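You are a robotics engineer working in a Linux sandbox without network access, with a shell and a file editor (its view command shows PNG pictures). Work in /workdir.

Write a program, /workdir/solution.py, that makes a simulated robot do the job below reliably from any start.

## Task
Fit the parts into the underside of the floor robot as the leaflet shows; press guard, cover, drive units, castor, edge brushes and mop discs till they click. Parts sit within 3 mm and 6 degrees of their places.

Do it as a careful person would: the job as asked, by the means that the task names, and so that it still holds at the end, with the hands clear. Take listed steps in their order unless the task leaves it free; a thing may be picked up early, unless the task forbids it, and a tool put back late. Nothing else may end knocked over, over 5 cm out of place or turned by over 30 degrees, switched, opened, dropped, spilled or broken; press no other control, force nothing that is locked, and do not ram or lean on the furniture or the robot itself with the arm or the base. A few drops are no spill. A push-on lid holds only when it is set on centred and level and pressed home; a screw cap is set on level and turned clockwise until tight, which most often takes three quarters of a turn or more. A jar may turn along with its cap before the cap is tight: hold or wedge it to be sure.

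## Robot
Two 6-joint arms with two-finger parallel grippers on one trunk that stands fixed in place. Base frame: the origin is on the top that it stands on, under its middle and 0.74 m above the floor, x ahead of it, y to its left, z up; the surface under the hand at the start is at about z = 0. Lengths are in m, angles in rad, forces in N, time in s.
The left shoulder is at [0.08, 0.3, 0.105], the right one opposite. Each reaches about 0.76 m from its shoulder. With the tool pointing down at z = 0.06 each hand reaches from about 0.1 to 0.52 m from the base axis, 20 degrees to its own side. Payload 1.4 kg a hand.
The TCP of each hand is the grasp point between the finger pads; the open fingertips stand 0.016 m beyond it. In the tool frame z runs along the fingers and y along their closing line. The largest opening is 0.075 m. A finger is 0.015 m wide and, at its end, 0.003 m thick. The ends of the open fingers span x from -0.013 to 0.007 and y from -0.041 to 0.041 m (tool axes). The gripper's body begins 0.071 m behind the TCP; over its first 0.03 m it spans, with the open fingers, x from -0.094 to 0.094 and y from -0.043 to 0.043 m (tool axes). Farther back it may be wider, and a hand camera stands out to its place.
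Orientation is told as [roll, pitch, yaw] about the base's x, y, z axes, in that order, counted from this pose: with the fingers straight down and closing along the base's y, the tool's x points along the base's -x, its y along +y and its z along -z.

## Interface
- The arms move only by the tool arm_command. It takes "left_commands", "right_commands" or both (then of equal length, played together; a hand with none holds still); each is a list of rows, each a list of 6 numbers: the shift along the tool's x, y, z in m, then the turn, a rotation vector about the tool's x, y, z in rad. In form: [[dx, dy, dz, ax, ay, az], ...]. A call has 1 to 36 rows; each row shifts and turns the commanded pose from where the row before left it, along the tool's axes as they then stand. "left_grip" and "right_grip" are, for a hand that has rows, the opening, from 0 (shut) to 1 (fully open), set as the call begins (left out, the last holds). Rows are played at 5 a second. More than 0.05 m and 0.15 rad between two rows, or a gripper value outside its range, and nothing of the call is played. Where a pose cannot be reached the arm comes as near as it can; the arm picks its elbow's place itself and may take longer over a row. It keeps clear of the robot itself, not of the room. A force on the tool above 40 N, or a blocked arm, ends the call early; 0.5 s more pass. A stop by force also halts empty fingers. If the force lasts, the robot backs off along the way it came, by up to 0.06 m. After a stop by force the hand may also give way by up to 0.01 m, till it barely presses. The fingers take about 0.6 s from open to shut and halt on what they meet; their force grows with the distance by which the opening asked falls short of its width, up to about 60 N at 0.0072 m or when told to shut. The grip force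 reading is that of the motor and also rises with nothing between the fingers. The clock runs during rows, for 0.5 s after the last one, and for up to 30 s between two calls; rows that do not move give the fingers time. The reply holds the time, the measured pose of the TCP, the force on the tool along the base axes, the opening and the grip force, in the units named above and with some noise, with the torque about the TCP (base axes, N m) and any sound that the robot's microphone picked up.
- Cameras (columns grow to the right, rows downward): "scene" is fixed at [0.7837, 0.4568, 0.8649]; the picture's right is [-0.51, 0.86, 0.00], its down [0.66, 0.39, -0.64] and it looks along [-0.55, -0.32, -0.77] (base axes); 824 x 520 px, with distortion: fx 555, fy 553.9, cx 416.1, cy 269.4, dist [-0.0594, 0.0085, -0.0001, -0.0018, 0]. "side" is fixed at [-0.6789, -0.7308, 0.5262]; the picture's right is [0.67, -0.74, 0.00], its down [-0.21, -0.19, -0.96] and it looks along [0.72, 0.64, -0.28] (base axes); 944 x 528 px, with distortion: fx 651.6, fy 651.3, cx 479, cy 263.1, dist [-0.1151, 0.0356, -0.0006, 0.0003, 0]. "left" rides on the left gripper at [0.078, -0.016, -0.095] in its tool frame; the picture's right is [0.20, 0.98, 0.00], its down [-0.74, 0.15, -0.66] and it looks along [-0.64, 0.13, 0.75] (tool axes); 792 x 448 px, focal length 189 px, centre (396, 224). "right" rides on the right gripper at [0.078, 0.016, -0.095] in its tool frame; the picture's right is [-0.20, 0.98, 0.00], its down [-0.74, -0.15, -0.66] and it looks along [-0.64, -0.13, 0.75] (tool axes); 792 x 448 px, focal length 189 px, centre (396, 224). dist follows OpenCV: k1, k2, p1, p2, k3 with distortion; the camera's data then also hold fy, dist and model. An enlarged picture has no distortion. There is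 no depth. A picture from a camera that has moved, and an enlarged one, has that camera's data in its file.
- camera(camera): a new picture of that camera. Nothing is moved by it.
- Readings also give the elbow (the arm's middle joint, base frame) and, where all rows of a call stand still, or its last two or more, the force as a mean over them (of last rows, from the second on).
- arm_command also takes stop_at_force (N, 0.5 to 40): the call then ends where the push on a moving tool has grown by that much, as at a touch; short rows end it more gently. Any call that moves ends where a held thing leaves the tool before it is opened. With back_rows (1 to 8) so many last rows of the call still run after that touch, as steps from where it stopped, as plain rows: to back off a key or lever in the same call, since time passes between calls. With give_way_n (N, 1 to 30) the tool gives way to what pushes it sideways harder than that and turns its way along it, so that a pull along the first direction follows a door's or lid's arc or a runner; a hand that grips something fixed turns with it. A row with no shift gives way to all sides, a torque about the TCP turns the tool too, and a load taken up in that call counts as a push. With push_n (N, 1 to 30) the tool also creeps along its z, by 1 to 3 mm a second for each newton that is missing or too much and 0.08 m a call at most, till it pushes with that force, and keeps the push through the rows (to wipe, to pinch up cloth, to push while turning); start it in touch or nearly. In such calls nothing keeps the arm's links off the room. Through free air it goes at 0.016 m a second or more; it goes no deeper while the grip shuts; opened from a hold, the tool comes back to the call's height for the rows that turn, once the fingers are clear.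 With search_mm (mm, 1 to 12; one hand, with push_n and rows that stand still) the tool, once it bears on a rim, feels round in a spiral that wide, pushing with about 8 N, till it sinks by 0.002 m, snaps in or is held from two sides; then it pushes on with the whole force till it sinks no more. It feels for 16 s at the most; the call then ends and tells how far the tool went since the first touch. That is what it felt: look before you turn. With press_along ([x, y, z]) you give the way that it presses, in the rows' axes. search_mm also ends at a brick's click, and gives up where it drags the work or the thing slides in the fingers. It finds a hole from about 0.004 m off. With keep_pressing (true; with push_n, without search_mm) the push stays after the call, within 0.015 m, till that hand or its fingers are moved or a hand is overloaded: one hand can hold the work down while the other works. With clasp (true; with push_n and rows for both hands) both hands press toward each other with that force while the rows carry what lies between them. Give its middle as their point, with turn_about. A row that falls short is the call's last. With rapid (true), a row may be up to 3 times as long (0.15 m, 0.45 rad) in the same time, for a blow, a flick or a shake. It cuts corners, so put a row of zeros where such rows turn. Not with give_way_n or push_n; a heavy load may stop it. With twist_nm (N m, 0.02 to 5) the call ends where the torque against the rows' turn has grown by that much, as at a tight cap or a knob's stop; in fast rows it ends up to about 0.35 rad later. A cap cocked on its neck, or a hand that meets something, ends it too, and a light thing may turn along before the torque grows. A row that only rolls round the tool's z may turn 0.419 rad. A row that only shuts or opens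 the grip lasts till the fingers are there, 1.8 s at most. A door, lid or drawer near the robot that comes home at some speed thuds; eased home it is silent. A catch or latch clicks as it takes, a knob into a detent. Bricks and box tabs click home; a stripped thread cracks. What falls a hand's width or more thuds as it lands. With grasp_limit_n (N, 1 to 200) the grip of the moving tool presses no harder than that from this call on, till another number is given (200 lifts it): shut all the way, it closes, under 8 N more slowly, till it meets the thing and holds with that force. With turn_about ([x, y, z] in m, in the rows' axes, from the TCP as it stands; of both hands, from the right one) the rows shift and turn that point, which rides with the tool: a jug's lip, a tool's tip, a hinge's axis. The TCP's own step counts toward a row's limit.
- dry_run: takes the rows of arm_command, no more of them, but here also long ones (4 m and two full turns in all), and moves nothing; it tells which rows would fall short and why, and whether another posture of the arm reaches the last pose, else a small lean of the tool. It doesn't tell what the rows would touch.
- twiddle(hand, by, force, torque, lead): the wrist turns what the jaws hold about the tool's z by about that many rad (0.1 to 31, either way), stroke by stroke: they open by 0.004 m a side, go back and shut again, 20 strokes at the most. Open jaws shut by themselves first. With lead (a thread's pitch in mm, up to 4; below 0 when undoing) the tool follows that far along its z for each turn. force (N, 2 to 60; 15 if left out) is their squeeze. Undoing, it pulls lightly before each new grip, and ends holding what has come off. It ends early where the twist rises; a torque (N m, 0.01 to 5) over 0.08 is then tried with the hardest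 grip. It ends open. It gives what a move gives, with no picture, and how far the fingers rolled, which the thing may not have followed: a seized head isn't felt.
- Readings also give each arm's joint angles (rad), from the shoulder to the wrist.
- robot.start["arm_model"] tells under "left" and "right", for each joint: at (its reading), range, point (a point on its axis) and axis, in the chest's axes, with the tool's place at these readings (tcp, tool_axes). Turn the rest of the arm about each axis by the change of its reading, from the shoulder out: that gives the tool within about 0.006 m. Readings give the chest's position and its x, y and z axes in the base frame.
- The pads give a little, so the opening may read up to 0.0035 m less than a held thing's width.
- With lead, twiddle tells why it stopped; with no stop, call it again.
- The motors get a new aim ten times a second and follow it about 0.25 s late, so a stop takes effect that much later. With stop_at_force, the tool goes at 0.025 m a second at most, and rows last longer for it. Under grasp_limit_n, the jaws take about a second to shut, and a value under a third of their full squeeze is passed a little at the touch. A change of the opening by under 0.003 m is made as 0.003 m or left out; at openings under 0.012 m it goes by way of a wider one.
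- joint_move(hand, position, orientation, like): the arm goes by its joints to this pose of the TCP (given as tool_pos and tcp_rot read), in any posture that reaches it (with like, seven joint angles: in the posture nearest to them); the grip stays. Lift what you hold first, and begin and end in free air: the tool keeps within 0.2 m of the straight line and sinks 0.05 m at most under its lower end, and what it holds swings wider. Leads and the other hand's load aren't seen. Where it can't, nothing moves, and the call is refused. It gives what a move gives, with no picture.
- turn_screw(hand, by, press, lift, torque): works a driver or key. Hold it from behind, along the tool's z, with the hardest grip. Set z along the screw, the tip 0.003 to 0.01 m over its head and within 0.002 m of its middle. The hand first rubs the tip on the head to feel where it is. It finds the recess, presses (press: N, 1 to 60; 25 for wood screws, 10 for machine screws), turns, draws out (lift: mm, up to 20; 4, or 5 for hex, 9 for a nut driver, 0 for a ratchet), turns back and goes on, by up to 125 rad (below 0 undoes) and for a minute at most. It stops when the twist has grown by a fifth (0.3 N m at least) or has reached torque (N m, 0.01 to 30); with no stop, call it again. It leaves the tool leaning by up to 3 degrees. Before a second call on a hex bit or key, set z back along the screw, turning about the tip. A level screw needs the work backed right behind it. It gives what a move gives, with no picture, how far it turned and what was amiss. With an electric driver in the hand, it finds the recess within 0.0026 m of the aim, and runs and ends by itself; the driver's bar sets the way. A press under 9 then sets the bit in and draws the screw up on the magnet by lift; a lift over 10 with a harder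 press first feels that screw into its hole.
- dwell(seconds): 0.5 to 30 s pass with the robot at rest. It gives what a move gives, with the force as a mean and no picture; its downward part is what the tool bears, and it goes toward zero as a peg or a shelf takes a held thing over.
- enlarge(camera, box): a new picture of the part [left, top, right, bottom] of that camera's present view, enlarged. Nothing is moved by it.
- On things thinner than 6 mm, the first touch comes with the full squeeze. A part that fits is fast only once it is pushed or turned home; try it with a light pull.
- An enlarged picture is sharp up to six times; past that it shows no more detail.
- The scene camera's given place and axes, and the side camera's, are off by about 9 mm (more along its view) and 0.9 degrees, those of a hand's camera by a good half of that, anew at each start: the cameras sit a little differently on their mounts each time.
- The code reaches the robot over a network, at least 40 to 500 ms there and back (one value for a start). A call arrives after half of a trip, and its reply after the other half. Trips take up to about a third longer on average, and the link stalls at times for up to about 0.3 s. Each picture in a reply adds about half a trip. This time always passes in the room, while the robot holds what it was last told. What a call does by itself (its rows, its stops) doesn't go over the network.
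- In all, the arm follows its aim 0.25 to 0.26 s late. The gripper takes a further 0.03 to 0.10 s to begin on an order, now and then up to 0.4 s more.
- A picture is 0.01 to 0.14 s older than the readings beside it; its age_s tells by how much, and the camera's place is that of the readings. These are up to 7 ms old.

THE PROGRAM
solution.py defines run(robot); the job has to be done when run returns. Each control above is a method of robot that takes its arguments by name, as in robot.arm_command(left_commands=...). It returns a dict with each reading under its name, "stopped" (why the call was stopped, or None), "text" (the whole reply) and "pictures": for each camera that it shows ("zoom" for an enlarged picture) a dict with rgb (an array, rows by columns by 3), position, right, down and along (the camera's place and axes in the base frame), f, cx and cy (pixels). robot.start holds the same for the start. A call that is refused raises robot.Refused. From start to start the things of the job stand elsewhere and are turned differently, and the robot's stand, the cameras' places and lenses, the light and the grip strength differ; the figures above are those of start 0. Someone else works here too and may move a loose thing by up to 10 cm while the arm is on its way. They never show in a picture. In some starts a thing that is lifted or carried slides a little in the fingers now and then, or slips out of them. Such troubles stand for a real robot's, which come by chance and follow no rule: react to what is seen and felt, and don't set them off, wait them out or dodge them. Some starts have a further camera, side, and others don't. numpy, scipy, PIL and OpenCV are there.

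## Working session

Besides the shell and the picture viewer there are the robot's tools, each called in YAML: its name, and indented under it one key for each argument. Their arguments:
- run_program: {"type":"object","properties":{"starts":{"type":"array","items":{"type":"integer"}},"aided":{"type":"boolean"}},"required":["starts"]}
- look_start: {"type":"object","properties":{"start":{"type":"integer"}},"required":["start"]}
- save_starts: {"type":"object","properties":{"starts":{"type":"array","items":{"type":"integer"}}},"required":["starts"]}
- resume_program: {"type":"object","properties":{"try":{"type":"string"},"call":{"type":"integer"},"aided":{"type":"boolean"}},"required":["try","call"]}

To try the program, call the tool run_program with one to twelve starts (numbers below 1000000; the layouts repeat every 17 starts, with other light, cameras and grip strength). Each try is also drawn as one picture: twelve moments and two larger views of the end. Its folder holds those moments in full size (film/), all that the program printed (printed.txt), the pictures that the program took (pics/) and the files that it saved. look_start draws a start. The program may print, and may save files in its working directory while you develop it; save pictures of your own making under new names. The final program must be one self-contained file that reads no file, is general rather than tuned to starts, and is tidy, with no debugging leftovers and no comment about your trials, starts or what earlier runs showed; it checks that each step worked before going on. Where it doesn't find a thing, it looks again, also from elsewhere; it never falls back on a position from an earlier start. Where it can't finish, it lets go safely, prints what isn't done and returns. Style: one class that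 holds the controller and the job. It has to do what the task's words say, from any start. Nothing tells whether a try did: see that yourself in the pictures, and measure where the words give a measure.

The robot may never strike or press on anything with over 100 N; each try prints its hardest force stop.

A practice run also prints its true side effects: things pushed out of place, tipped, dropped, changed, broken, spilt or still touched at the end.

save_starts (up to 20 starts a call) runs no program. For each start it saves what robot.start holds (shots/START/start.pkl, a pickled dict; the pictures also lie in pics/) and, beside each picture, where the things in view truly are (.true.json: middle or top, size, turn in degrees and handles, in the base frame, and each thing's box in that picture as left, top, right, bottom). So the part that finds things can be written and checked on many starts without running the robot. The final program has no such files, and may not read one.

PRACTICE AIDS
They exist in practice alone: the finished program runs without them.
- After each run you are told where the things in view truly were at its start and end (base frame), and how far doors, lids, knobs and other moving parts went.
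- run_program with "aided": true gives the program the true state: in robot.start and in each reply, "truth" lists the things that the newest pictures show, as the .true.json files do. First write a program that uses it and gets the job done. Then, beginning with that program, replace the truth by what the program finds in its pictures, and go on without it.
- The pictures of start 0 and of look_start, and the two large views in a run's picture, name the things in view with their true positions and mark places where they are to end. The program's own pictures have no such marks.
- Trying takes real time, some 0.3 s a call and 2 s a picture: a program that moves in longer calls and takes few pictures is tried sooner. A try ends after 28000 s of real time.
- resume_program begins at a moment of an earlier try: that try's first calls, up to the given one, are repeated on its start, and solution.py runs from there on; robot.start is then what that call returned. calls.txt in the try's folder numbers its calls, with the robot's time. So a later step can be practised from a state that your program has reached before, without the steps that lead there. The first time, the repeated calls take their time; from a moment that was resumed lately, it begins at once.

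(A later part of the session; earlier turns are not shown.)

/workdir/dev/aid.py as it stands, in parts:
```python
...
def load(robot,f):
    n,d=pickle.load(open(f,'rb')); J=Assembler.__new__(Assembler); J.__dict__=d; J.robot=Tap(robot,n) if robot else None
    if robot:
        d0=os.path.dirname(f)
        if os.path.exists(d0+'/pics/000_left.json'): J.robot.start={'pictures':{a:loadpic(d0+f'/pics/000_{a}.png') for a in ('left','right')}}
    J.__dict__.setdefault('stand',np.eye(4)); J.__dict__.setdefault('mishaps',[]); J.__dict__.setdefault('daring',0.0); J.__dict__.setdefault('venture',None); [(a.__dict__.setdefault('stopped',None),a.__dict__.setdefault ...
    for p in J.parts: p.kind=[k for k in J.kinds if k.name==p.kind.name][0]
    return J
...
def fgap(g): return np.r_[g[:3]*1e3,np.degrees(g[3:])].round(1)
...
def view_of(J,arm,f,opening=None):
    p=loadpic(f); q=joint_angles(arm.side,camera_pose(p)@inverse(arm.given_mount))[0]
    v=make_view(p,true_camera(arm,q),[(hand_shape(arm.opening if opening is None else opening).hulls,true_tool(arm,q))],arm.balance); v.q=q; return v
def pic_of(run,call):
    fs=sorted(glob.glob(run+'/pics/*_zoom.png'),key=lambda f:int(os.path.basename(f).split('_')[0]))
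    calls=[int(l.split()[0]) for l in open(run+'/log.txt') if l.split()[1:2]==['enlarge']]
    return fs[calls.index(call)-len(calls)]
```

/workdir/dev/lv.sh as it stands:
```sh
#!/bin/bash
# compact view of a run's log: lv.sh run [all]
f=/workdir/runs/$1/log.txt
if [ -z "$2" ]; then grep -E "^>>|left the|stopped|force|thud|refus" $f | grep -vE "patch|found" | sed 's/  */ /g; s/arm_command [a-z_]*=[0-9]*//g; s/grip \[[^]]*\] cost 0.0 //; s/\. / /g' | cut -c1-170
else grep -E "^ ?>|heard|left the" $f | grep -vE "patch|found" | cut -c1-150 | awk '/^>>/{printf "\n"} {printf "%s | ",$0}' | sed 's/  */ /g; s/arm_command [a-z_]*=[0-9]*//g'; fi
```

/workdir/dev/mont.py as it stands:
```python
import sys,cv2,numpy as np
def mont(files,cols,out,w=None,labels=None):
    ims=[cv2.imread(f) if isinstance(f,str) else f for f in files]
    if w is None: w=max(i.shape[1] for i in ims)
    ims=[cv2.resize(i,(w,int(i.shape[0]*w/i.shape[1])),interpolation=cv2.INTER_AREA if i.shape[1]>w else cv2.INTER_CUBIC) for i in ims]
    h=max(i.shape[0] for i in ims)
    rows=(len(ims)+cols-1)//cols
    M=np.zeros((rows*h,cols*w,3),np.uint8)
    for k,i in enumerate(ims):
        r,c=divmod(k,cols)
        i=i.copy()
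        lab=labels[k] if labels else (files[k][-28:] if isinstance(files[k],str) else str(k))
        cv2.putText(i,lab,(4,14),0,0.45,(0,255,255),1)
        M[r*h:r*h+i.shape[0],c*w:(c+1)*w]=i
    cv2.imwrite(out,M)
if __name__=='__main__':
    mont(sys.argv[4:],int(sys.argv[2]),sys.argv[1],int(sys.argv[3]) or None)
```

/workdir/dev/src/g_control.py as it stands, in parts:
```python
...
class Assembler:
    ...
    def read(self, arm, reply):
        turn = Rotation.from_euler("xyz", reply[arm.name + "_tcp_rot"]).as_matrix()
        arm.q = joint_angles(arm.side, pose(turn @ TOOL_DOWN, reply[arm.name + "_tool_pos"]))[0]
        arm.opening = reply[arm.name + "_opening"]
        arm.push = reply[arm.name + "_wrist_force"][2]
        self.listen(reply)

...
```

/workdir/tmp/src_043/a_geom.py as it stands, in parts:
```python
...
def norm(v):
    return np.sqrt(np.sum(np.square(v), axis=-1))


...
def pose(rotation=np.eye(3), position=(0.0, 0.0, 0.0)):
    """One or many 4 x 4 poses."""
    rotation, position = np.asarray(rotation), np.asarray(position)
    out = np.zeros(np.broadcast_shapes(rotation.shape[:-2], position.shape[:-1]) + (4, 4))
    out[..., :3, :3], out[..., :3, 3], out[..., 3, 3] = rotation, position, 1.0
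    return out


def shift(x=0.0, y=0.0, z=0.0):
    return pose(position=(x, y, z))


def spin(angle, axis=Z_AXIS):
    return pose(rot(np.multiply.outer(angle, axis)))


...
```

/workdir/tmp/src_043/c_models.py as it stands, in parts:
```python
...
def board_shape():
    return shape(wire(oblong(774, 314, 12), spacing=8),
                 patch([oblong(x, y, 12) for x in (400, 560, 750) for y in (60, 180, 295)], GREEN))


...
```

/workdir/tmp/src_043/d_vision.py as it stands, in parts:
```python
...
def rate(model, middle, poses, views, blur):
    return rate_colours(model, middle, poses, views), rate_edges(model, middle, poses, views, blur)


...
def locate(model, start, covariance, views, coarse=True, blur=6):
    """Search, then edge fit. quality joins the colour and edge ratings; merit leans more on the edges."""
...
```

```bash
cd /workdir; ls runs | tail -3; for s in 320 324 326 329 330 331; do echo == $s; dev/lv.sh 043_start$s | grep -B2 -A3 TROUBLE | cut -c1-150; done; for s in runs/043_*; do echo -n "$(grep -c snap $s/log.txt) "; done
```

```text
043_start329
043_start330
043_start331
== 320
>> 590 edge brush left total 1.1 from [162 467 13.] tilt 5 to seat
>> 628 edge brush left total 1.3 from [266 480 12.] tilt 0 to seat
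>> 633 TROUBLE the edge brush is not where it was
>> 644 edge brush left total 1.3 from [360 512 12.] tilt 0 to seat
>> 680 mop disc left total 1.1 from [133 -46 -0.] tilt 0 to seat
>> 718 mop disc left total 1.1 from [ 243 -109 12.] tilt 0 to seat
== 324
>> 408 drive unit right total 1.4 from [ 210 -320 12.] tilt 0 to seat
419  z 88.9 F [-0.4, -1.5, -0.8] op 0.0 13.7 stopped in row 10 (right hand): the held thing left the tool; the commanded pose is now the measured one 
>> 419 TROUBLE the drive unit is not held as it should be
>> 431 drive unit right total 2.6 from [ 213 -317 12.] tilt 0 to [ 210 -360 12.] tilt 0
>> 449 set down at -0.5
>> 451 drive unit right total 1.4 from [ 210 -360 12.] tilt 0 to seat
== 326
>> 634 edge brush left total 1.3 from [306 526 12.] tilt 0 to seat
649  z 145.2 F [-0.4, -0.3, -1.6] op 0.0 0.0 stopped in row 15 (left hand): the held thing left the tool; the commanded pose is now the measured one 
>> 649 TROUBLE the left arm was stopped on its way
>> 663 edge brush left total 1.4 from [329 391 12.] tilt 0 to seat
>> 703 mop disc left total 1.1 from [110 -37 -0.] tilt 0 to seat
>> 739 mop disc left total 1.4 from [ 180 -164 12.] tilt 2 to seat
== 329
203  z 122.4 F [-1.0, 0.3, -0.9] op 0.0409 0.0 heard: thud
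204  z 122.5 F [-1.0, 0.9, -1.7] op 0.0273 0.1 stopped in row 1 (left hand): the held thing left the tool; the commanded pose is now the measured one 
>> 204 TROUBLE the left arm was stopped on its way
>> 219 roller guard left total 1.2 from [388 441 12.] tilt 0 to seat
>> 257 battery left total 1.2 from [316 437 12.] tilt 0 to seat
>> 288 battery cover left total 1.2 from [145 440 14.] tilt 3 to seat
--
>> 435 drive unit left grip [ 7 0 -4 35 35 85.] cost 0.4 total 4.4 from [263 -13 26.] tilt 90 to [240 440 12.] tilt 0
459  z 145.4 F [-0.8, -0.2, -1.4] op 0.0423 0.0 stopped in row 8 (left hand): the held thing left the tool; the commanded pose is now the measured one
>> 459 TROUBLE the left arm was stopped on its way
>> 472 drive unit right total 5.7 from [269 37 26.] tilt 90 to [263 -13 26.] tilt 90
>> 489 set down at -0.1
>> 491 drive unit left grip [ 7 0 -4 35 35 85.] cost 0.4 total 4.4 from [263 -13 26.] tilt 90 to [240 360 12.] tilt 0
== 330
>> 325 drive unit right total 1.1 from [240 -40 12.] tilt 0 to seat
>> 371 drive unit right grip [-10 1 -15 90 -94 -57.] cost 3.8 total 13.6 from [ 485 -498 24.] tilt 100 to [403 57 26.] tilt 90
>> 391 TROUBLE the fingers do not get around the drive unit
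>> 396 drive unit right grip [ -10 8 -10 -48 -102 -33.] cost 3.0 total 12.9 from [ 485 -499 28.] tilt 102 to [240 -26 26.] tilt 90
>> 417 set down at 2.1
>> 419 drive unit left grip [ 7 0 -4 35 35 85.] cost 0.4 total 4.4 from [240 -26 26.] tilt 90 to [240 -40 12.] tilt 0
>> 450 set down at 1.5
>> 452 drive unit right total 1.1 from [240 -40 12.] tilt 0 to seat
>> 461 TROUBLE the drive unit is not where it was
>> 470 drive unit right total 1.1 from [277 6 12.] tilt 0 to seat
>> 511 castor right total 3.7 from [ 421 -612 26.] tilt 88 to [240 -40 12.] tilt 0
>> 530 set down at 1.4
== 331
>> 263 battery right total 1.6 from [290 117 12.] tilt 0 to seat
>> 309 battery cover right total 1.3 from [158 135 14.] tilt 19 to seat
>> 344 TROUBLE the fingers do not get around the battery cover
>> 348 battery cover right total 1.9 from [163 135 22.] tilt 13 to seat
>> 383 drive unit right total 5.5 from [ 289 -433 26.] tilt 90 to [ 293 -453 26.] tilt 90
>> 402 set down at -0.1
9 9 9 9 9 9 9 9 9 9 9 9 
```

```bash
cd /workdir; ls runs | head -12; ls runs/00[1-4]_start0/pics 2>/dev/null | head -30; ls tmp | grep -i leaf; ls runs/043_start325/*leaflet*
```

```text
002_start16
004_start0
005_start0
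005_start2
006_start0
007_start0
007_start17
007_start34
007_start51
008_start2
009_start2
010_start2
000_left.json
000_left.png
000_right.json
000_right.png
000_scene.json
000_scene.png
000_side.json
000_side.png
runs/043_start325/v0064_leaflet.jpg
runs/043_start325/v0064_leafletb.jpg
runs/043_start325/v0072_leaflet.jpg
runs/043_start325/v0072_leafletb.jpg
runs/043_start325/v0072_leafletbb.jpg
runs/043_start325/v0072_leafletbbb.jpg
runs/043_start325/v0081_leaflet.jpg
runs/043_start325/v0081_leafletb.jpg
runs/043_start325/v0081_leafletbb.jpg
runs/043_start325/v0081_leafletbbb.jpg
runs/043_start325/v0081_leafletbbbb.jpg
runs/043_start325/v0081_leafletbbbbb.jpg
```

```bash
cd /workdir; ls runs/002_start16 runs/002_start16/pics runs/004_start0 runs/004_start0/pics | tr '\n' ' '; ls tmp | tr '\n' ' ' | cut -c1-1500; for s in runs/043_*; do ls $s/*leaflet*.jpg | wc -l; done | tr '\n' ' '
```

```text
runs/002_start16: calls.txt film film.png leaf.png leaf1.png leaf2.png leaf3.png leaf4.png pa.png pb.png pc.png pics printed.txt robot.png solution.py  runs/002_start16/pics: 000_left.json 000_left.png 000_right.json 000_right.png 000_scene.json 000_scene.png 000_side.json 000_side.png 001_zoom.json 001_zoom.png 002_zoom.json 002_zoom.png 003_zoom.json 003_zoom.png 004_zoom.json 004_zoom.png 005_zoom.json 005_zoom.png 006_zoom.json 006_zoom.png 007_zoom.json 007_zoom.png 008_zoom.json 008_zoom.png 009_zoom.json 009_zoom.png  runs/004_start0: calls.txt film film.png pics printed.txt solution.py  runs/004_start0/pics: 000_left.json 000_left.png 000_right.json 000_right.png 000_scene.json 000_scene.png 000_side.json 000_side.png J_296_1094.pkl J_297_844.pkl J_302_332.pkl J_302_581.pkl J_304_819.pkl J_306_724.pkl a.png a0.png a1.png a2.png all_1bb5a4.py all_2d0ba4.py all_3934f5.py all_429670.py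 all_507bcd.py all_6ccca5.py all_7927d7.py all_868cb2.py all_8c5492.py all_953658.py all_abdae4.py all_ac8bf9.py all_b9a1f7.py all_ba3208.py all_ba5ba5.py all_c63434.py all_e2260b.py all_e42b70.py all_f7e746.py ba.pkl built.py carries0.pkl carries1.pkl carries2.pkl carries3.pkl carries4.pkl carries5.pkl dry2.pkl e1.py finds103.pkl finds106.pkl fit_battery.pkl fit_brush.pkl fit_castor.pkl fit_cover.pkl fit_drive.pkl fit_dust.pkl fit_filt.pkl fit_guard.pkl fit_mop.pkl fit_roller.pkl joint.pkl m.jpg m.png m1.png m2.png m3.png mem.txt o1 o2 p1.txt p2.txt paints.pkl pt1.txt pt2.txt q1.txt q2.txt r1.txt r162.jpg r1a.txt r2.txt r2a.txt r301.jpg r455.jpg r_041_start296_0_1094.png r_041_start296_1_1094.png r_041_start297_0_844.png r_041_start297_1_844.png r_041_start302_0_332.png r_041_start302_0_581.png r_041_start302_1_332.png r_041_start302_1_581.png r_041_start304_0_819.png r_041_start304_1_819.png r_041_start306_0_724.png r_041_start306_1_724.png reg_a1.txt reg_a2.txt reg_b1.txt reg_b2.txt robot_fit.pkl robot_obs.pkl s0.png s1.png s2.png s3.png s4.png s5.png s6.png s7.png s8.png seated.pkl sides.pkl sol.py solution_036.py src_040 src_043 
2 2 2 2 2 12 2 2 2 2 2 2 
```

View /workdir/runs/002_start16/leaf.png

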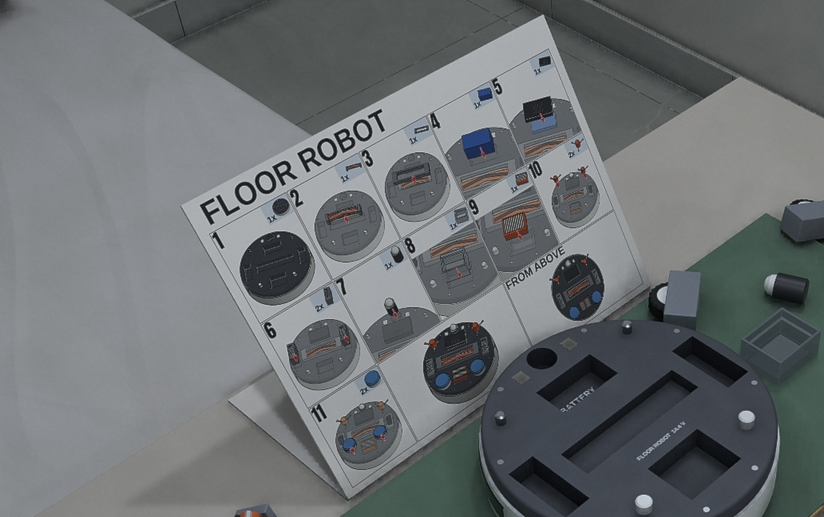

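```bash
cd /workdir; R=runs/043_start325; python dev/mont.py tmp/m.png 3 520 $R/v0064_leaflet.jpg $R/v0064_leafletb.jpg $R/v0081_leafletbbbbb.jpg $R/v0064_board.jpg $R/v0064_boardb.jpg $R/v0081_boardbbbbb.jpg
```

```text
(no output)
```

View /workdir/tmp/m.png

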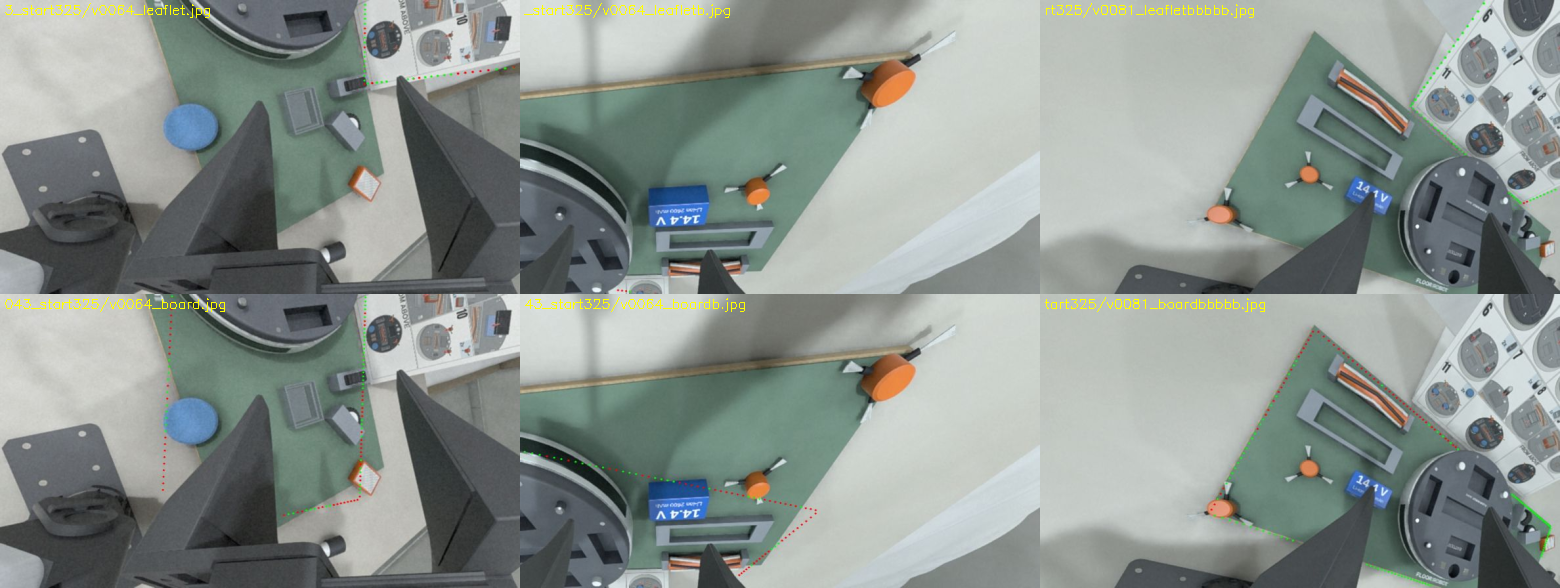

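```bash
cd /workdir; for s in runs/03[3-9]_* runs/04[0-3]_*; do n=$(ls $s/*leaflet*.jpg 2>/dev/null | wc -l); if [ $n -gt 2 ]; then echo $s $n layout $(( ${s##*start} % 17 )); fi; done; cat dev/src/d_vision.py
```

```text
runs/034_start223 6 layout 2
runs/037_start240 6 layout 2
runs/043_start325 12 layout 2


# ---------------------------------------------------------------- pictures

# Log red/green, log blue/green and log brightness of each paint, less those of the green board.
PAINT_MEANS = np.array([(0, 0, 0), (0.82, -0.37, 0.05), (-0.5, 0.79, -0.25), (-0.16, 0.45, 0.16),
                        (0.15, 0.18, 0.1), (0.175, 0.19, -0.17), (0.185, 0.14, -0.8), (0.195, 0.11, 0.4),
                        (0, 0, -0.1), (0.105, 0.135, 0.02), (0.12, 0.27, 0.45), (0.18, 0.18, -0.45)], np.float32)
PAINT_SIGMAS = np.array([(99, 99, 99), (0.16, 0.24, 0.5), (0.3, 0.16, 0.55), (0.09, 0.07, 0.33),
                         (0.04, 0.04, 0.45), (0.035, 0.03, 0.28), (0.055, 0.05, 0.39), (0.04, 0.035, 0.42),
                         (0.035, 0.035, 0.35), (0.04, 0.05, 0.22), (0.09, 0.12, 0.4), (0.03, 0.03, 0.38)], np.float32)
PAINT_COVERS = np.where(np.arange(len(PAINT_MEANS)) == PRINT, 0.2, 1.0)
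SIDE_SHADE = np.array([-0.03, -0.03, -0.35], np.float32)
TINT_AXES = np.array([(1, 0, 1 / 3), (-1, -1, 1 / 3), (0, 1, 1 / 3)], np.float32)


def tint(colours):
    return np.log(colours.astype(np.float32) + 8) @ TINT_AXES


def likeness(tints, paints):
    return (1 + np.sum(((tints - PAINT_MEANS[paints]) / PAINT_SIGMAS[paints]) ** 2, -1) / 12) ** -3


def board_tint(pictures):
    """The tint of the green board in one camera's pictures, or None if it does not show."""
    tints = np.concatenate([tint(cv2.blur(p["rgb"], (5, 5))[::4, ::4]).reshape(-1, 3) for p in pictures])
    green = tints[(tints[:, 0] + tints[:, 1] < -0.24) & (tints[:, :2] < -0.02).all(1)]
    return np.median(green, 0) if len(green) > 200 else None


def camera_pose(picture):
    axes = np.stack([picture["right"], picture["down"], picture["along"]], 1)
    return pose(Rotation.from_matrix(axes).as_matrix(), picture["position"])


def make_view(picture, place, blockers=(), balance=None):
    """A picture taken from place. blockers: (hulls, pose) pairs that stand in front of things."""
    return Record(image=cv2.GaussianBlur(picture["rgb"], (0, 0), 0.7), pose=place, f=picture["f"],
                  middle=np.array([picture["cx"], picture["cy"]]) - 0.5, blockers=list(blockers),
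                  balance=balance, cache={})


def altered(view, **changes):
    return Record(**{**vars(view), **changes})


def pixels(view, local):
    """Pixels of points in the camera's axes, and which of them lie in the picture."""
    spots = local[..., :2] / np.maximum(local[..., 2:], 0.01) * view.f + view.middle
    height, width = view.image.shape[:2]
    inside = (spots > 3).all(-1) & (spots[..., 0] < width - 4) & (spots[..., 1] < height - 4)
    return spots, inside & (local[..., 2] > 0.02)


def blocked(view, points):
    out = np.zeros(len(points), bool)
    for hulls, place in view.blockers:
        out |= hidden(points, view.pose[:3, 3], hulls, place)
    return out


def visible_edges(model, place, view, most=400):
    edges = outline(model, carry(inverse(place), view.pose[:3, 3]))
    world = carry(place, edges.points)
    keep = np.flatnonzero(pixels(view, carry(inverse(view.pose), world))[1])
    keep = keep[~blocked(view, world[keep])]
    keep = keep[np.linspace(0, len(keep) - 1, min(most, len(keep))).astype(int)]
    return Record(**{key: value[keep] for key, value in vars(edges).items()})


def edge_lines(view, relative, edges):
    """Edge points in the camera's axes, their pixels and their normals in the picture."""
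    local = carry(relative, edges.points)
    way = edges.tangents @ np.swapaxes(relative[..., :3, :3], -1, -2)
    way = unit(way[..., :2] * local[..., 2:] - local[..., :2] * way[..., 2:])
    return local, pixels(view, local)[0], way[..., ::-1] * [-1, 1]


def edge_candidates(view, spots, normals, edges, reach):
    """Offsets and strengths of the brightness steps along each edge point's normal."""
    steps = np.arange(-reach - 3, reach + 4)
    line = spots[:, None] + steps[:, None] * normals[:, None]
    aside = (normals[:, ::-1] * [1.5, -1.5])[:, None]
    profile = sum(cv2.remap(view.image, (line + k * aside).astype(np.float32), None, cv2.INTER_LINEAR,
                            borderMode=cv2.BORDER_REPLICATE).astype(np.float32) for k in (-1, 0, 1)) / 3
    change = profile[:, 3:-1] - profile[:, 1:-3]
    size = norm(change)
    before, here, after = size[:, :-2], size[:, 1:-1], size[:, 2:]
    strength = here / (norm(profile[:, 3:-3]) + 25)
    peak = (here >= before) & (here > after) & (strength > 0.04)
    peak &= change[:, 1:-1].sum(2) * edges.step[:, None] >= 0
    offsets = steps[3:-3] + 0.5 * (before - after) / np.minimum(before - 2 * here + after, -1e-6)
    strength = np.where(peak, np.minimum(strength / 0.2, 1.0), 0.0)
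    if view.balance is not None:
        for side, colours in enumerate((profile[:, :-6], profile[:, 6:])):
            strength *= 0.2 + 0.8 * likeness(tint(colours) - view.balance, edges.paints[:, side, None])
    return np.where(peak, offsets, 0.0), strength


def match_edges(view, place, edges, blur, pivot):
    """For each edge point: how far its edge is off (pixels), how sure, and the Jacobian."""
    relative = inverse(view.pose) @ place
    local, spots, normals = edge_lines(view, relative, edges)
    offsets, strength = edge_candidates(view, spots, normals, edges, int(2.5 * blur + 2))
    chance = strength * np.exp(-0.5 * (offsets / blur) ** 2)
    rows, best = np.arange(len(spots)), chance.argmax(1)
    slope = np.c_[normals, -np.sum(normals * local[:, :2], 1) / local[:, 2]] * view.f / local[:, 2:]
    slope = slope @ view.pose[:3, :3].T
    lever = (edges.points - pivot) @ place[:3, :3].T
    return offsets[rows, best], chance[rows, best] / (chance.sum(1) + 0.1), np.c_[slope, cross(lever, slope)]


def refine(model, place, views, prior, blurs=(4, 3, 2, 1.5, 1, 1), anchor=None):
    """Fits the model's edges to the views. prior: information about the step from anchor."""
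    anchor = place if anchor is None else anchor
    found = Record(pose=place, support=0.0, count=0, information=prior)
    for stage, blur in enumerate(blurs):
        if stage % 3 == 0:
            seen = [(view, edges) for view in views
                    for edges in [visible_edges(model, found.pose, view)] if len(edges.points) > 5]
        if not seen:
            break
        weights = np.concatenate([edges.weight for _, edges in seen])
        for _ in range(2):
            offset, sure, jacobian = map(np.concatenate, zip(*(
                match_edges(view, found.pose, edges, blur, model.centre) for view, edges in seen)))
            scaled = jacobian.T * (sure * weights / (2.0 * blur ** 2))
            information = scaled @ jacobian + prior
            step = np.linalg.solve(information, scaled @ offset + prior @ gap(found.pose, anchor, model.centre))
            found = Record(pose=nudge(found.pose, step, model.centre), count=len(sure),
                           support=np.average(sure, weights=weights), information=information)
    return found


def view_tints(view):
    if "tints" not in view.cache:
        view.cache["tints"] = tint(cv2.GaussianBlur(view.image, (0, 0), 1.2)) - view.balance
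    return view.cache["tints"]


def edge_distances(view):
    """For eight directions, each pixel's distance to the nearest edge that faces that way."""
    if "distances" not in view.cache:
        smooth = cv2.GaussianBlur(np.log(view.image.astype(np.float32) + 20), (0, 0), 0.9)
        dx, dy = cv2.Sobel(smooth, -1, 1, 0), cv2.Sobel(smooth, -1, 0, 1)
        xx, yy, xy = (np.einsum("ijk,ijk->ij", a, b) for a, b in ((dx, dx), (dy, dy), (dx, dy)))
        angle, size = 0.5 * np.arctan2(2 * xy, xx - yy), 1000 * np.sqrt(np.hypot(xx - yy, 2 * xy))
        thin = cv2.Canny(*((size * f(angle)).astype(np.int16) for f in (np.cos, np.sin)), 170, 300, L2gradient=True)
        sector = np.where(thin > 0, np.floor(angle * 8 / np.pi).astype(np.int8) % 8, -1)
        away = [cv2.distanceTransform(((sector != k) & (sector != (k - 1) % 8)).astype(np.uint8), cv2.DIST_L2, 3)
                for k in range(8)]
        view.cache["distances"] = (3 * np.minimum(away, 85)).astype(np.uint8)
    return view.cache["distances"]


def visible_skin(model, place, view, most=80):
    eye = carry(inverse(place), view.pose[:3, 3])
    keep = np.flatnonzero(np.sum(unit(eye - model.skin) * model.skin_normals, 1) > 0.2)
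    keep = keep[np.linspace(0, len(keep) - 1, min(most, len(keep))).astype(int)]
    keep = keep[~hidden(model.skin[keep], eye, model.hulls) & ~blocked(view, carry(place, model.skin[keep]))]
    steepness = np.clip(1 - model.skin_normals[keep] @ place[2, :3], 0, 1).astype(np.float32)
    return model.skin[keep], model.skin_paints[keep], np.outer(steepness, SIDE_SHADE)


def rate_colours(model, middle, poses, views, most=80, fussy=False):
    """How well the colours in the views bear out poses that lie around middle. fussy: each paint has to show."""
    total, count = np.zeros((2, len(poses), len(PAINT_MEANS)))
    for view in views:
        points, paints, shades = visible_skin(model, middle, view, most)
        spots, inside = pixels(view, carry((inverse(view.pose) @ poses).astype(np.float32), points))
        x, y = np.moveaxis(np.rint(spots * inside[..., None]).astype(int), -1, 0)
        which = np.eye(len(PAINT_MEANS))[paints]
        total += (likeness(view_tints(view)[y, x] - shades, paints) * inside) @ which
        count += inside @ which
    total = np.minimum(total / PAINT_COVERS, count)
    worst = np.sqrt(((total + 1) / (count + 1)).min(1)) if fussy else 1.0
    return worst * total.sum(1) / (0.7 * count.sum(1) + 0.3 * count.sum(1).max() + 4)


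def rate_edges(model, middle, poses, views, blur):
    """How well the edges in the views bear them out, to within blur (m)."""
    total, count = np.zeros((2, len(poses)))
    for view in views:
        edges = visible_edges(model, middle, view, 120)
        local, spots, normals = edge_lines(view, (inverse(view.pose) @ poses).astype(np.float32), edges)
        inside = pixels(view, local)[1]
        x, y = np.moveaxis(np.rint(spots * inside[..., None]).astype(int), -1, 0)
        sector = np.rint(np.arctan2(normals[..., 1], normals[..., 0]) * 8 / np.pi).astype(int) % 8
        off = edge_distances(view)[sector, y, x] / 3 / (1 + blur * view.f / np.maximum(local[..., 2], 0.02))
        total += (np.exp(-0.5 * off ** 2) * inside) @ edges.weight
        count += inside @ edges.weight
    return total / (0.7 * count + 0.3 * count.max() + 4)


def rate(model, middle, poses, views, blur):
    return rate_colours(model, middle, poses, views), rate_edges(model, middle, poses, views, blur)


def prospects(model, stances, spots, views, blur, count):
    """The best few poses, apart from each other, out of all stances at all spots, with their ratings."""
    if not len(spots):
        return []
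    views = [altered(view, blockers=[]) for view in views]
    middle, places = shift(*spots.mean(0)), pose(position=spots)
    colours = np.max([rate_colours(model, middle @ stance, places @ stance, views, 30, fussy=True)
                      for stance in stances[::len(stances) // 10 + 1]], 0)
    places = places[np.argsort(-colours)[:200]] if colours.max() > 0.1 else places[:0]
    found = []
    if len(places):
        scores = np.prod([rate(model, middle @ stance, places @ stance, views, blur) for stance in stances], 1)
        for _ in range(count):
            stance, place = np.unravel_index(scores.argmax(), scores.shape)
            found.append((places[place] @ stances[stance], scores[stance, place]))
            alike = norm(gap(stances[stance], stances)[:, 3:]) < 0.5
            scores[np.ix_(alike, norm(places[:, :3, 3] - places[place, :3, 3]) < 0.025)] = 0.0
    return found


def anneal(model, start, covariance, views, rounds=6, count=160):
    """The best pose that a shrinking random search around start comes upon, and its rating."""
    random = np.random.default_rng(0)
    scale = np.r_[1, 1, 1, [0.6 * model.radius] * 3]
    precision = np.linalg.inv(covariance)
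    mean, spread_now = np.zeros(6), covariance
    for _ in range(rounds):
        steps = mean + np.vstack([np.zeros(6), random.multivariate_normal(np.zeros(6), spread_now, count)])
        blur = max(0.3 * norm(np.sqrt(np.diag(spread_now)) * scale), 0.7 * MM)
        poses = nudge(start, steps, model.centre)
        score = np.mean(rate(model, poses[0], poses, views, blur), 0)
        order = np.argsort(0.003 * np.sum(steps @ precision * steps, 1) - score)[:count // 12]
        mean = np.average(steps[order], 0, np.arange(len(order), 0, -1) ** 2)
        spread_now = 0.7 * np.cov(steps[order].T) + 0.15 * spread_now
    return Record(pose=poses[order[0]], score=score[order[0]])


def locate(model, start, covariance, views, coarse=True, blur=6):
    """Search, then edge fit. quality joins the colour and edge ratings; merit leans more on the edges."""
    guess = anneal(model, start, covariance, views).pose if coarse else start
    found = refine(model, guess, views, np.linalg.inv(covariance), np.minimum((6, 4, 3, 2, 1.5, 1, 1), blur), start)
    found.colour, found.edge = (float(r[0]) for r in rate(model, found.pose, found.pose[None], views, 0.4 * MM))
    found.quality = np.sqrt(found.colour) * found.edge
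    found.merit = found.quality * found.edge
    return found


def verify(model, place, view):
    """The fit to a view of a pose that is nearly right, if at all."""
    return locate(model, place, np.diag([2 * MM] * 3 + [0.025] * 3) ** 2, [view], coarse=False)
```

```bash
cd /workdir; cat dev/aid.py; cat dev/t.py | head -60
```

```text
from lib import *
NAMES=dict(zip(["brush roller","roller guard","battery pack","battery cover","drive unit","ball castor","dust box","filter cassette","edge brush","mop disc"],range(10)))
def things_of(d):
    return d if isinstance(d,list) else d.get('things',d)
def true_pose(kind,t):
    R=spin(np.radians(t['yaw']))
    if t['tilt']>60: R=R@kind.tipped[0]
    return shift(*t['centre'])@R@shift(*-kind.model.centre)
def true_deck(ts):
    t=[t for t in ts if t['name']=='floor robot'][0]; return shift(*t['centre'][:2],DECK_HEIGHT)@spin(np.radians(t['yaw']))
def all_truth(n):
    out={}
    for f in sorted(glob.glob(f'/workdir/shots/{n%17}/pics/*.true.json')):
        for t in things_of(json.load(open(f))): out[t['name'],tuple(t['centre'])]=t
    return list(out.values())
def adopt(J,ts):
    W=J.deck@inverse(true_deck(ts)); J.parts=[]
    if J.board is None: J.board=shift(J.deck[0,3]-0.008,J.deck[1,3])@spin(-np.pi/2); J.leaflet=J.board@shift(y=0.172)
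    for t in ts:
        if t['name'] in NAMES:
            k=J.kinds[NAMES[t['name']]]; J.parts.append(Record(kind=k,pose=W@true_pose(k,t),seat=None,tilt=t['tilt'],clicked=False,presses=0,last=None))
        if t['name']=='floor robot board':
            J.board=W@shift(*t['centre'][:2])@spin(np.radians(t['yaw']))
            if J.board[0,1]<0: J.board=J.board@spin(np.pi)
            J.leaflet=J.board@shift(y=0.172)
    for p in J.parts:
        if 1<p.tilt<60:
            c=carry(inverse(J.board),p.pose[:3,3])[:2]; k=np.argmax(np.abs(c)-[.39,.16]); out=J.board[:3,k]*np.sign(c[k])
            p.pose=nudge(p.pose,np.r_[0,0,0,cross(Z_AXIS,out)*np.radians(p.tilt)],p.kind.model.centre)
class Fake:
    def __init__(s,n): s.start=pickle.load(open(f'/workdir/shots/{n}/start.pkl','rb'))
class Tap:
    """logs calls, counts them"""
    def __init__(s,robot,count=0): s.r=robot; s.n=count; s.start=robot.start; s.Refused=robot.Refused; s.f=open('log.txt','a'); s.last=None
    def note(s,*a): print(*a,file=s.f,flush=True)
    def __getattr__(s,name):
        def call(**k):
            s.n+=1; r=getattr(s.r,name)(**k); s.last=r
            o={a:(len(b) if a.endswith('commands') else np.round(b,3) if a!='camera' and a!='hand' else b) for a,b in k.items() if a not in('like','position','orientation')}
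            h=k.get('hand') or ('left' if 'left_commands' in k else 'right' if 'right_commands' in k else None)
            extra=[l for l in r['text'].split('\n') if not l.startswith(('t:','left_','right_','chest','left joints','right joints','stopped'))]
            s.note(s.n,name,' '.join(f'{a}={b}' for a,b in o.items()),*(('z',round(r[h+'_tool_pos'][2]*1e3,1),'F',r[h+'_wrist_force'],'op',r[h+'_opening'],r[h+'_grasp_force']) if h else ()),r['stopped'] or '',' | '.join(extra)[:400] if h else '')
            return r
        return call
def save(J,name):
    r=J.robot; J.robot=None; pickle.dump((r.n,J.__dict__),open(name+'.pkl','wb')); J.robot=r; r.note('checkpoint',name,r.n)
def load(robot,f):
    n,d=pickle.load(open(f,'rb')); J=Assembler.__new__(Assembler); J.__dict__=d; J.robot=Tap(robot,n) if robot else None
    if robot:
        d0=os.path.dirname(f)
        if os.path.exists(d0+'/pics/000_left.json'): J.robot.start={'pictures':{a:loadpic(d0+f'/pics/000_{a}.png') for a in ('left','right')}}
    J.__dict__.setdefault('stand',np.eye(4)); J.__dict__.setdefault('mishaps',[]); J.__dict__.setdefault('daring',0.0); J.__dict__.setdefault('venture',None); [(a.__dict__.setdefault('stopped',None),a.__dict__.setdefault('balks',0)) for a in J.arms]; J.kinds=part_kinds(); J.deck_model=deck_shape()
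    for p in J.parts: p.kind=[k for k in J.kinds if k.name==p.kind.name][0]
    return J
def fmt(T): return np.r_[T[:3,3]*1e3,np.degrees(rotvec(T[:3,:3]))].round(1)
def fgap(g): return np.r_[g[:3]*1e3,np.degrees(g[3:])].round(1)
def _trace(self,tag,*a):
    if self.robot is None or not hasattr(self.robot,'note'): return
    if len(a)>=4 and hasattr(a[0],'image'):
        view,model,found,start=a[:4]
        if start is None: return self.robot.note('   ',tag,'nothing')
        self.robot.note('   ',tag,f'q {found.quality:.2f} c {found.colour:.2f} e {found.edge:.2f} s {found.support:.2f} n {found.count}',fgap(gap(start,found.pose,model.centre)),*a[4:])
        cv2.imwrite(f'v{self.robot.n:04d}_{tag}{"b"*len(glob.glob(f"v{self.robot.n:04d}_{tag}*"))}.jpg',draw(view,model,found.pose),[1,80])
    elif tag=='checkpoint': save(self,f'c{self.robot.n}')
    elif tag=='move':
        m=a[0]; self.robot.note('>>',self.robot.n,m.part.kind.name,m.arm.name,f'grip {fgap(gap(m.part.kind.grips[0].pose,m.grip.pose)).round()} cost {m.grip.cost:.1f} total {m.total:.1f} from',(m.start[:3,3]*1e3).round(),f'tilt {np.degrees(tilt_of(m.start)):.0f} to','seat' if m.seat is not None else f'{(m.stand[:3,3]*1e3).round()} tilt {np.degrees(tilt_of(m.stand)):.0f}')
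    elif isinstance(a[0],np.ndarray) and len(a)==1: self.robot.note(' >',self.robot.n,tag,fgap(a[0]))
    else: self.robot.note('>>',self.robot.n,tag,*a)
Assembler.trace=_trace
def view_of(J,arm,f,opening=None):
    p=loadpic(f); q=joint_angles(arm.side,camera_pose(p)@inverse(arm.given_mount))[0]
    v=make_view(p,true_camera(arm,q),[(hand_shape(arm.opening if opening is None else opening).hulls,true_tool(arm,q))],arm.balance); v.q=q; return v
def pic_of(run,call):
    fs=sorted(glob.glob(run+'/pics/*_zoom.png'),key=lambda f:int(os.path.basename(f).split('_')[0]))
    calls=[int(l.split()[0]) for l in open(run+'/log.txt') if l.split()[1:2]==['enlarge']]
    return fs[calls.index(call)-len(calls)]
from aid import *
import re,subprocess,sys
def replay(run,after,n=2):
    R='/workdir/runs/'+run
    L=open(R+'/log.txt').read().split('\n')
    cp=[int(l.split()[2]) for l in L if l.startswith('checkpoint') and int(l.split()[2])>after][0]
    J=load(None,f'{R}/c{cp}.pkl'); missing=[p for p in J.parts if p.pose is None]; pics=[]; finds=[]; k=0; out=[]
    for l in L:
        w=l.split()
        if w[1:2]==['enlarge'] and int(w[0])>cp: pics.append(('right' in l,int(w[0])))
        m=re.match(r'>> (\d+) patch \d+ \[(.*?)\] (\d)',l)
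        if m and int(m.group(1))>cp:
            nv=int(m.group(3)); vs=[J.covered(view_of(J,J.arms[a],pic_of(R,c),.075)) for a,c in pics[:nv]]; pics=[]
            for v in vs: v.blockers.append((J.deck_model.hulls,J.deck))
            t0=time.time(); J.recognise(J.patch_spots(np.array(m.group(2).split(),float),True),vs,missing,finds)
            best=sorted(finds,key=lambda f:-f.quality)[:3]
            print(run,cp,f'{time.time()-t0:.0f}s',[(f.kind.name[:6],(carry(f.pose,f.kind.model.centre)*1e3).round().astype(int).tolist(),f.pose[2,:3].round(1).tolist(),round(float(f.quality),2)) for f in best])
            for i,v in enumerate(vs):
                if best: cv2.imwrite(f'/workdir/tmp/r_{run}_{i}.png',draw(v,best[0].kind.model,best[0].pose)); out.append(f'/workdir/tmp/r_{run}_{i}.png')
            k+=1
            if k>=n: break
    return J,missing,finds,out
if __name__=='__main__':
    fs=[]
    for run,after in (('302',581),('302',332),('297',844),('306',724),('296',1094),('304',819)):
        J,M,F,o=replay('041_start'+run,after,1)
        for f in o: os.rename(f,f.replace('.png',f'_{after}.png')); fs.append(f.replace('.png',f'_{after}.png'))
        A=J.allot(M,F)
        for p,f in A: p.pose=f.pose
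        pickle.dump(J.__dict__,open(f'/workdir/tmp/J_{run}_{after}.pkl','wb'))
    subprocess.run(['python','mont.py','/workdir/tmp/a.png','3','520']+fs)
```

```bash
cd /workdir/dev; grep -nE "board|leaflet" ../runs/043_start325/log.txt | cut -c1-150; grep -E "board|leaflet" ../runs/034_start223/log.txt ../runs/037_start240/log.txt | cut -c1-150;  grep -E "^(5[5-9]|6[0-9]|7[0-9]|8[01]) enlarge" ../runs/043_start325/log.txt; ls ../runs/043_start325/c*.pkl | head -30 | tr '\n' ' '
```

```text
66:    board q 0.15 c 0.40 e 0.24 s 0.28 n 175 [ 35.3 -16.9  -0.    0.    0.   -1.5]
67:    leaflet q 0.30 c 0.44 e 0.45 s 0.40 n 59 [11.5 68.6 -0.3 -0.2 -0.1  1.3]
68:    board q 0.15 c 0.40 e 0.24 s 0.28 n 175 [ 35.3 -16.9  -0.    0.    0.   -1.5]
69:    leaflet q 0.30 c 0.44 e 0.45 s 0.40 n 59 [11.5 68.6 -0.3 -0.2 -0.1  1.3]
78:    board q 0.17 c 0.55 e 0.22 s 0.22 n 431 [  8.2 -22.9  -0.9  -0.2   0.1   3.3]
79:    leaflet q 0.31 c 0.32 e 0.54 s 0.47 n 129 [ 1.7 34.5  1.5 -0.3  0.1  0.8]
80:    board q 0.17 c 0.55 e 0.22 s 0.22 n 431 [  8.2 -22.9  -0.9  -0.2   0.1   3.3]
81:    leaflet q 0.31 c 0.32 e 0.54 s 0.47 n 129 [ 1.7 34.5  1.5 -0.3  0.1  0.8]
82:    board q 0.17 c 0.55 e 0.22 s 0.22 n 431 [  8.2 -22.9  -0.9  -0.2   0.1   3.3]
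83:    leaflet q 0.31 c 0.32 e 0.54 s 0.47 n 129 [ 1.7 34.5  1.5 -0.3  0.1  0.8]
84:    board q 0.17 c 0.55 e 0.22 s 0.22 n 431 [  8.2 -22.9  -0.9  -0.2   0.1   3.3]
85:    leaflet q 0.31 c 0.32 e 0.54 s 0.47 n 129 [ 1.7 34.5  1.5 -0.3  0.1  0.8]
95:    board q 0.52 c 0.58 e 0.69 s 0.65 n 717 [-10.6 -13.3  -0.2  -0.    0.3   1.2]
96:    leaflet q 0.57 c 0.52 e 0.79 s 0.73 n 262 [ 8.2  0.9 -4.5 -0.7  0.3 -1. ]
97:    board q 0.52 c 0.58 e 0.69 s 0.65 n 717 [-10.6 -13.3  -0.2  -0.    0.3   1.2]
98:    leaflet q 0.57 c 0.52 e 0.79 s 0.73 n 262 [ 8.2  0.9 -4.5 -0.7  0.3 -1. ]
99:    board q 0.52 c 0.58 e 0.69 s 0.65 n 717 [-10.6 -13.3  -0.2  -0.    0.3   1.2]
100:    leaflet q 0.57 c 0.52 e 0.79 s 0.73 n 262 [ 8.2  0.9 -4.5 -0.7  0.3 -1. ]
101:    board q 0.52 c 0.58 e 0.69 s 0.65 n 717 [-10.6 -13.3  -0.2  -0.    0.3   1.2]
102:    leaflet q 0.57 c 0.52 e 0.79 s 0.73 n 262 [ 8.2  0.9 -4.5 -0.7  0.3 -1. ]
103:    board q 0.52 c 0.58 e 0.69 s 0.65 n 717 [-10.6 -13.3  -0.2  -0.    0.3   1.2]
104:    leaflet q 0.57 c 0.52 e 0.79 s 0.73 n 262 [ 8.2  0.9 -4.5 -0.7  0.3 -1. ]
105:    board q 0.52 c 0.58 e 0.69 s 0.65 n 717 [-10.6 -13.3  -0.2  -0.    0.3   1.2]
106:    leaflet q 0.57 c 0.52 e 0.79 s 0.73 n 262 [ 8.2  0.9 -4.5 -0.7  0.3 -1. ]
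../runs/034_start223/log.txt:    board q 0.13 c 0.47 e 0.19 s 0.22 n 216 [ 14.3 -15.5   0.1   0.1  -0.    4.9]
../runs/034_start223/log.txt:    leaflet q 0.49 c 0.54 e 0.66 s 0.59 n 73 [-11.4  27.    0.6  -0.6  -0.6   1.7]
../runs/034_start223/log.txt:    board q 0.13 c 0.47 e 0.19 s 0.22 n 216 [ 14.3 -15.5   0.1   0.1  -0.    4.9]
../runs/034_start223/log.txt:    leaflet q 0.49 c 0.54 e 0.66 s 0.59 n 73 [-11.4  27.    0.6  -0.6  -0.6   1.7]
../runs/034_start223/log.txt:    board q 0.52 c 0.51 e 0.73 s 0.71 n 493 [ -9.6 -10.   -1.4  -0.1  -0.8   1.2]
../runs/034_start223/log.txt:    leaflet q 0.66 c 0.67 e 0.81 s 0.75 n 185 [10.6 -3.2 -6.5 -0.1  1.7 -0.5]
../runs/034_start223/log.txt:    board q 0.52 c 0.51 e 0.73 s 0.71 n 493 [ -9.6 -10.   -1.4  -0.1  -0.8   1.2]
../runs/034_start223/log.txt:    leaflet q 0.66 c 0.67 e 0.81 s 0.75 n 185 [10.6 -3.2 -6.5 -0.1  1.7 -0.5]
../runs/034_start223/log.txt:    board q 0.52 c 0.51 e 0.73 s 0.71 n 493 [ -9.6 -10.   -1.4  -0.1  -0.8   1.2]
../runs/034_start223/log.txt:    leaflet q 0.66 c 0.67 e 0.81 s 0.75 n 185 [10.6 -3.2 -6.5 -0.1  1.7 -0.5]
../runs/034_start223/log.txt:    board q 0.52 c 0.51 e 0.73 s 0.71 n 493 [ -9.6 -10.   -1.4  -0.1  -0.8   1.2]
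../runs/034_start223/log.txt:    leaflet q 0.66 c 0.67 e 0.81 s 0.75 n 185 [10.6 -3.2 -6.5 -0.1  1.7 -0.5]
../runs/037_start240/log.txt:    board q 0.12 c 0.49 e 0.17 s 0.22 n 236 [  7.9 -17.8  -0.5  -0.1   0.2   1.3]
../runs/037_start240/log.txt:    leaflet q 0.45 c 0.55 e 0.60 s 0.60 n 65 [-0.5 32.8 -0.7  0.  -0.1  1.4]
../runs/037_start240/log.txt:    board q 0.12 c 0.49 e 0.17 s 0.22 n 236 [  7.9 -17.8  -0.5  -0.1   0.2   1.3]
../runs/037_start240/log.txt:    leaflet q 0.45 c 0.55 e 0.60 s 0.60 n 65 [-0.5 32.8 -0.7  0.  -0.1  1.4]
../runs/037_start240/log.txt:    board q 0.52 c 0.52 e 0.72 s 0.71 n 530 [-10.4 -12.3  -0.3   0.3  -0.6   1.5]
../runs/037_start240/log.txt:    leaflet q 0.68 c 0.67 e 0.83 s 0.74 n 186 [ 7.4  0.3 -3.1 -0.   1.  -0.4]
../runs/037_start240/log.txt:    board q 0.52 c 0.52 e 0.72 s 0.71 n 530 [-10.4 -12.3  -0.3   0.3  -0.6   1.5]
../runs/037_start240/log.txt:    leaflet q 0.68 c 0.67 e 0.83 s 0.74 n 186 [ 7.4  0.3 -3.1 -0.   1.  -0.4]
../runs/037_start240/log.txt:    board q 0.52 c 0.52 e 0.72 s 0.71 n 530 [-10.4 -12.3  -0.3   0.3  -0.6   1.5]
../runs/037_start240/log.txt:    leaflet q 0.68 c 0.67 e 0.83 s 0.74 n 186 [ 7.4  0.3 -3.1 -0.   1.  -0.4]
../runs/037_start240/log.txt:    board q 0.52 c 0.52 e 0.72 s 0.71 n 530 [-10.4 -12.3  -0.3   0.3  -0.6   1.5]
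../runs/037_start240/log.txt:    leaflet q 0.68 c 0.67 e 0.83 s 0.74 n 186 [ 7.4  0.3 -3.1 -0.   1.  -0.4]
55 enlarge camera=right box=[127  44 521 267]  
58 enlarge camera=right box=[204  37 621 273]  
60 enlarge camera=right box=[110 115 569 374]  
64 enlarge camera=left box=[303   0 725 239]  
68 enlarge camera=right box=[ 52   8 660 352]  
72 enlarge camera=left box=[309   0 792 273]  
76 enlarge camera=right box=[209  41 792 371]  
81 enlarge camera=left box=[ 28   0 523 280]  
../runs/043_start325/c143.pkl ../runs/043_start325/c185.pkl ../runs/043_start325/c217.pkl ../runs/043_start325/c254.pkl ../runs/043_start325/c284.pkl ../runs/043_start325/c337.pkl ../runs/043_start325/c352.pkl ../runs/043_start325/c375.pkl ../runs/043_start325/c403.pkl ../runs/043_start325/c432.pkl ../runs/043_start325/c446.pkl ../runs/043_start325/c469.pkl ../runs/043_start325/c497.pkl ../runs/043_start325/c512.pkl ../runs/043_start325/c551.pkl ../runs/043_start325/c587.pkl ../runs/043_start325/c622.pkl ../runs/043_start325/c657.pkl ../runs/043_start325/c699.pkl ../runs/043_start325/c735.pkl ../runs/043_start325/c81.pkl 
```

```bash
cd /workdir/dev; for s in ../runs/03[3-9]_* ../runs/04[0-3]_*; do [ -f $s/log.txt ] && grep -E "^ +board" $s/log.txt | tail -1 | awk '{printf "%s/%s ",$7,$9}'; done | tr ' ' '\n' | sort | head -12 | tr '\n' ' '; echo;  for s in ../runs/03[3-9]_* ../runs/04[0-3]_*; do [ -f $s/log.txt ] && grep -E "^ +leaflet" $s/log.txt | tail -1 | awk '{printf "%s/%s ",$7,$9}'; done | tr ' ' '\n' | sort | head -12 | tr '\n' ' '
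cat > boardtest.py <<'E'
from aid import *
import sys,re
def views_of(R):
    L=open(R+'/log.txt').read().split('\n'); k=[i for i,l in enumerate(L) if l.startswith('    board')]
    n=0
    while k[0]+2*n in k: n+=1
    en=[l for l in L[:k[0]] if l.split()[1:2]==['enlarge']][-n:]
    cp=min(int(os.path.basename(f)[1:-4]) for f in glob.glob(R+'/c*.pkl'))
    J=load(None,f'{R}/c{cp}.pkl'); vs=[view_of(J,J.arms['right' in l],pic_of(R,int(l.split()[0])),.075) for l in en]
    for v in vs: v.blockers.append((J.deck_model.hulls,J.deck))
    return J,vs
def new(J,views):
    model=board_shape()
    offsets=pose(position=np.mgrid[-3:4,-3:4,0:1].reshape(3,-1).T*0.01)
    turned=shift(*J.deck[:2,3])@spin(np.radians(np.arange(-180,0,3)))
    scores=np.array([np.prod(rate(model,place,offsets@place,views,6*MM),0) for place in turned])
    fits=[locate(model,offsets[scores[k].argmax()]@turned[k],np.diag([0.012,0.012,0.001,0.003,0.003,0.03])**2,views) for k in np.argsort(-scores.max(1))[:3]]
    return max(fits,key=lambda f:f.quality)
if __name__=='__main__':
    for R in sorted(sum((glob.glob('/workdir/runs/'+g) for g in sys.argv[1:]),[])):
        J,vs=views_of(R); t0=time.time(); b=new(J,vs); g=fgap(gap(J.board,b.pose))
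        print(R[-12:],len(vs),f'{time.time()-t0:.1f}s q {b.quality:.2f} e {b.edge:.2f} s {b.support:.2f}',g[[0,1,5]],'BAD' if norm(g[:2])>6 or abs(g[5])>1.5 else '')
E
python boardtest.py '034_start223' '037_start240' '043*'
```

```text
0.36/0.37 0.62/0.61 0.63/0.66 0.64/0.61 0.64/0.62 0.64/0.62 0.64/0.63 0.64/0.63 0.64/0.64 0.64/0.65 0.65/0.60 0.65/0.65 
0.60/0.51 0.61/0.53 0.61/0.56 0.62/0.56 0.63/0.57 0.63/0.60 0.63/0.62 0.65/0.66 0.65/0.67 0.67/0.62 0.68/0.59 0.69/0.59 034_start223 2 1.1s q 0.58 e 0.81 s 0.76 [-1.2 -4.   0.1] 
037_start240 2 1.2s q 0.60 e 0.81 s 0.75 [ 0.3 -0.7  0. ] 
043_start320 2 1.1s q 0.55 e 0.76 s 0.74 [-0.5  0.9  0. ] 
043_start321 2 1.0s q 0.60 e 0.78 s 0.74 [-2.5  0.9  0.2] 
043_start322 2 1.0s q 0.54 e 0.68 s 0.67 [ 0.5 -1.3  0.1] 
043_start323 2 1.2s q 0.63 e 0.82 s 0.80 [-0.4  0.6 -0. ] 
043_start324 2 1.2s q 0.55 e 0.71 s 0.73 [ 0.1  1.8 -0.1] 
043_start325 2 0.9s q 0.55 e 0.79 s 0.75 [ 0.4  2.4 -0. ] 
043_start326 2 1.0s q 0.47 e 0.63 s 0.60 [ 0.1 -1.2 -0.3] 
043_start327 2 1.0s q 0.48 e 0.61 s 0.59 [0.  0.4 0.2] 
043_start328 2 1.1s q 0.63 e 0.78 s 0.74 [-1.1 -0.   0.1] 
043_start329 2 0.9s q 0.55 e 0.73 s 0.74 [-0.8 -2.7  0.3] 
043_start330 2 0.9s q 0.58 e 0.76 s 0.75 [ 0.4  0.4 -0.1] 
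043_start331 2 1.0s q 0.51 e 0.64 s 0.69 [-1.2 -0.2  0.2] 
```

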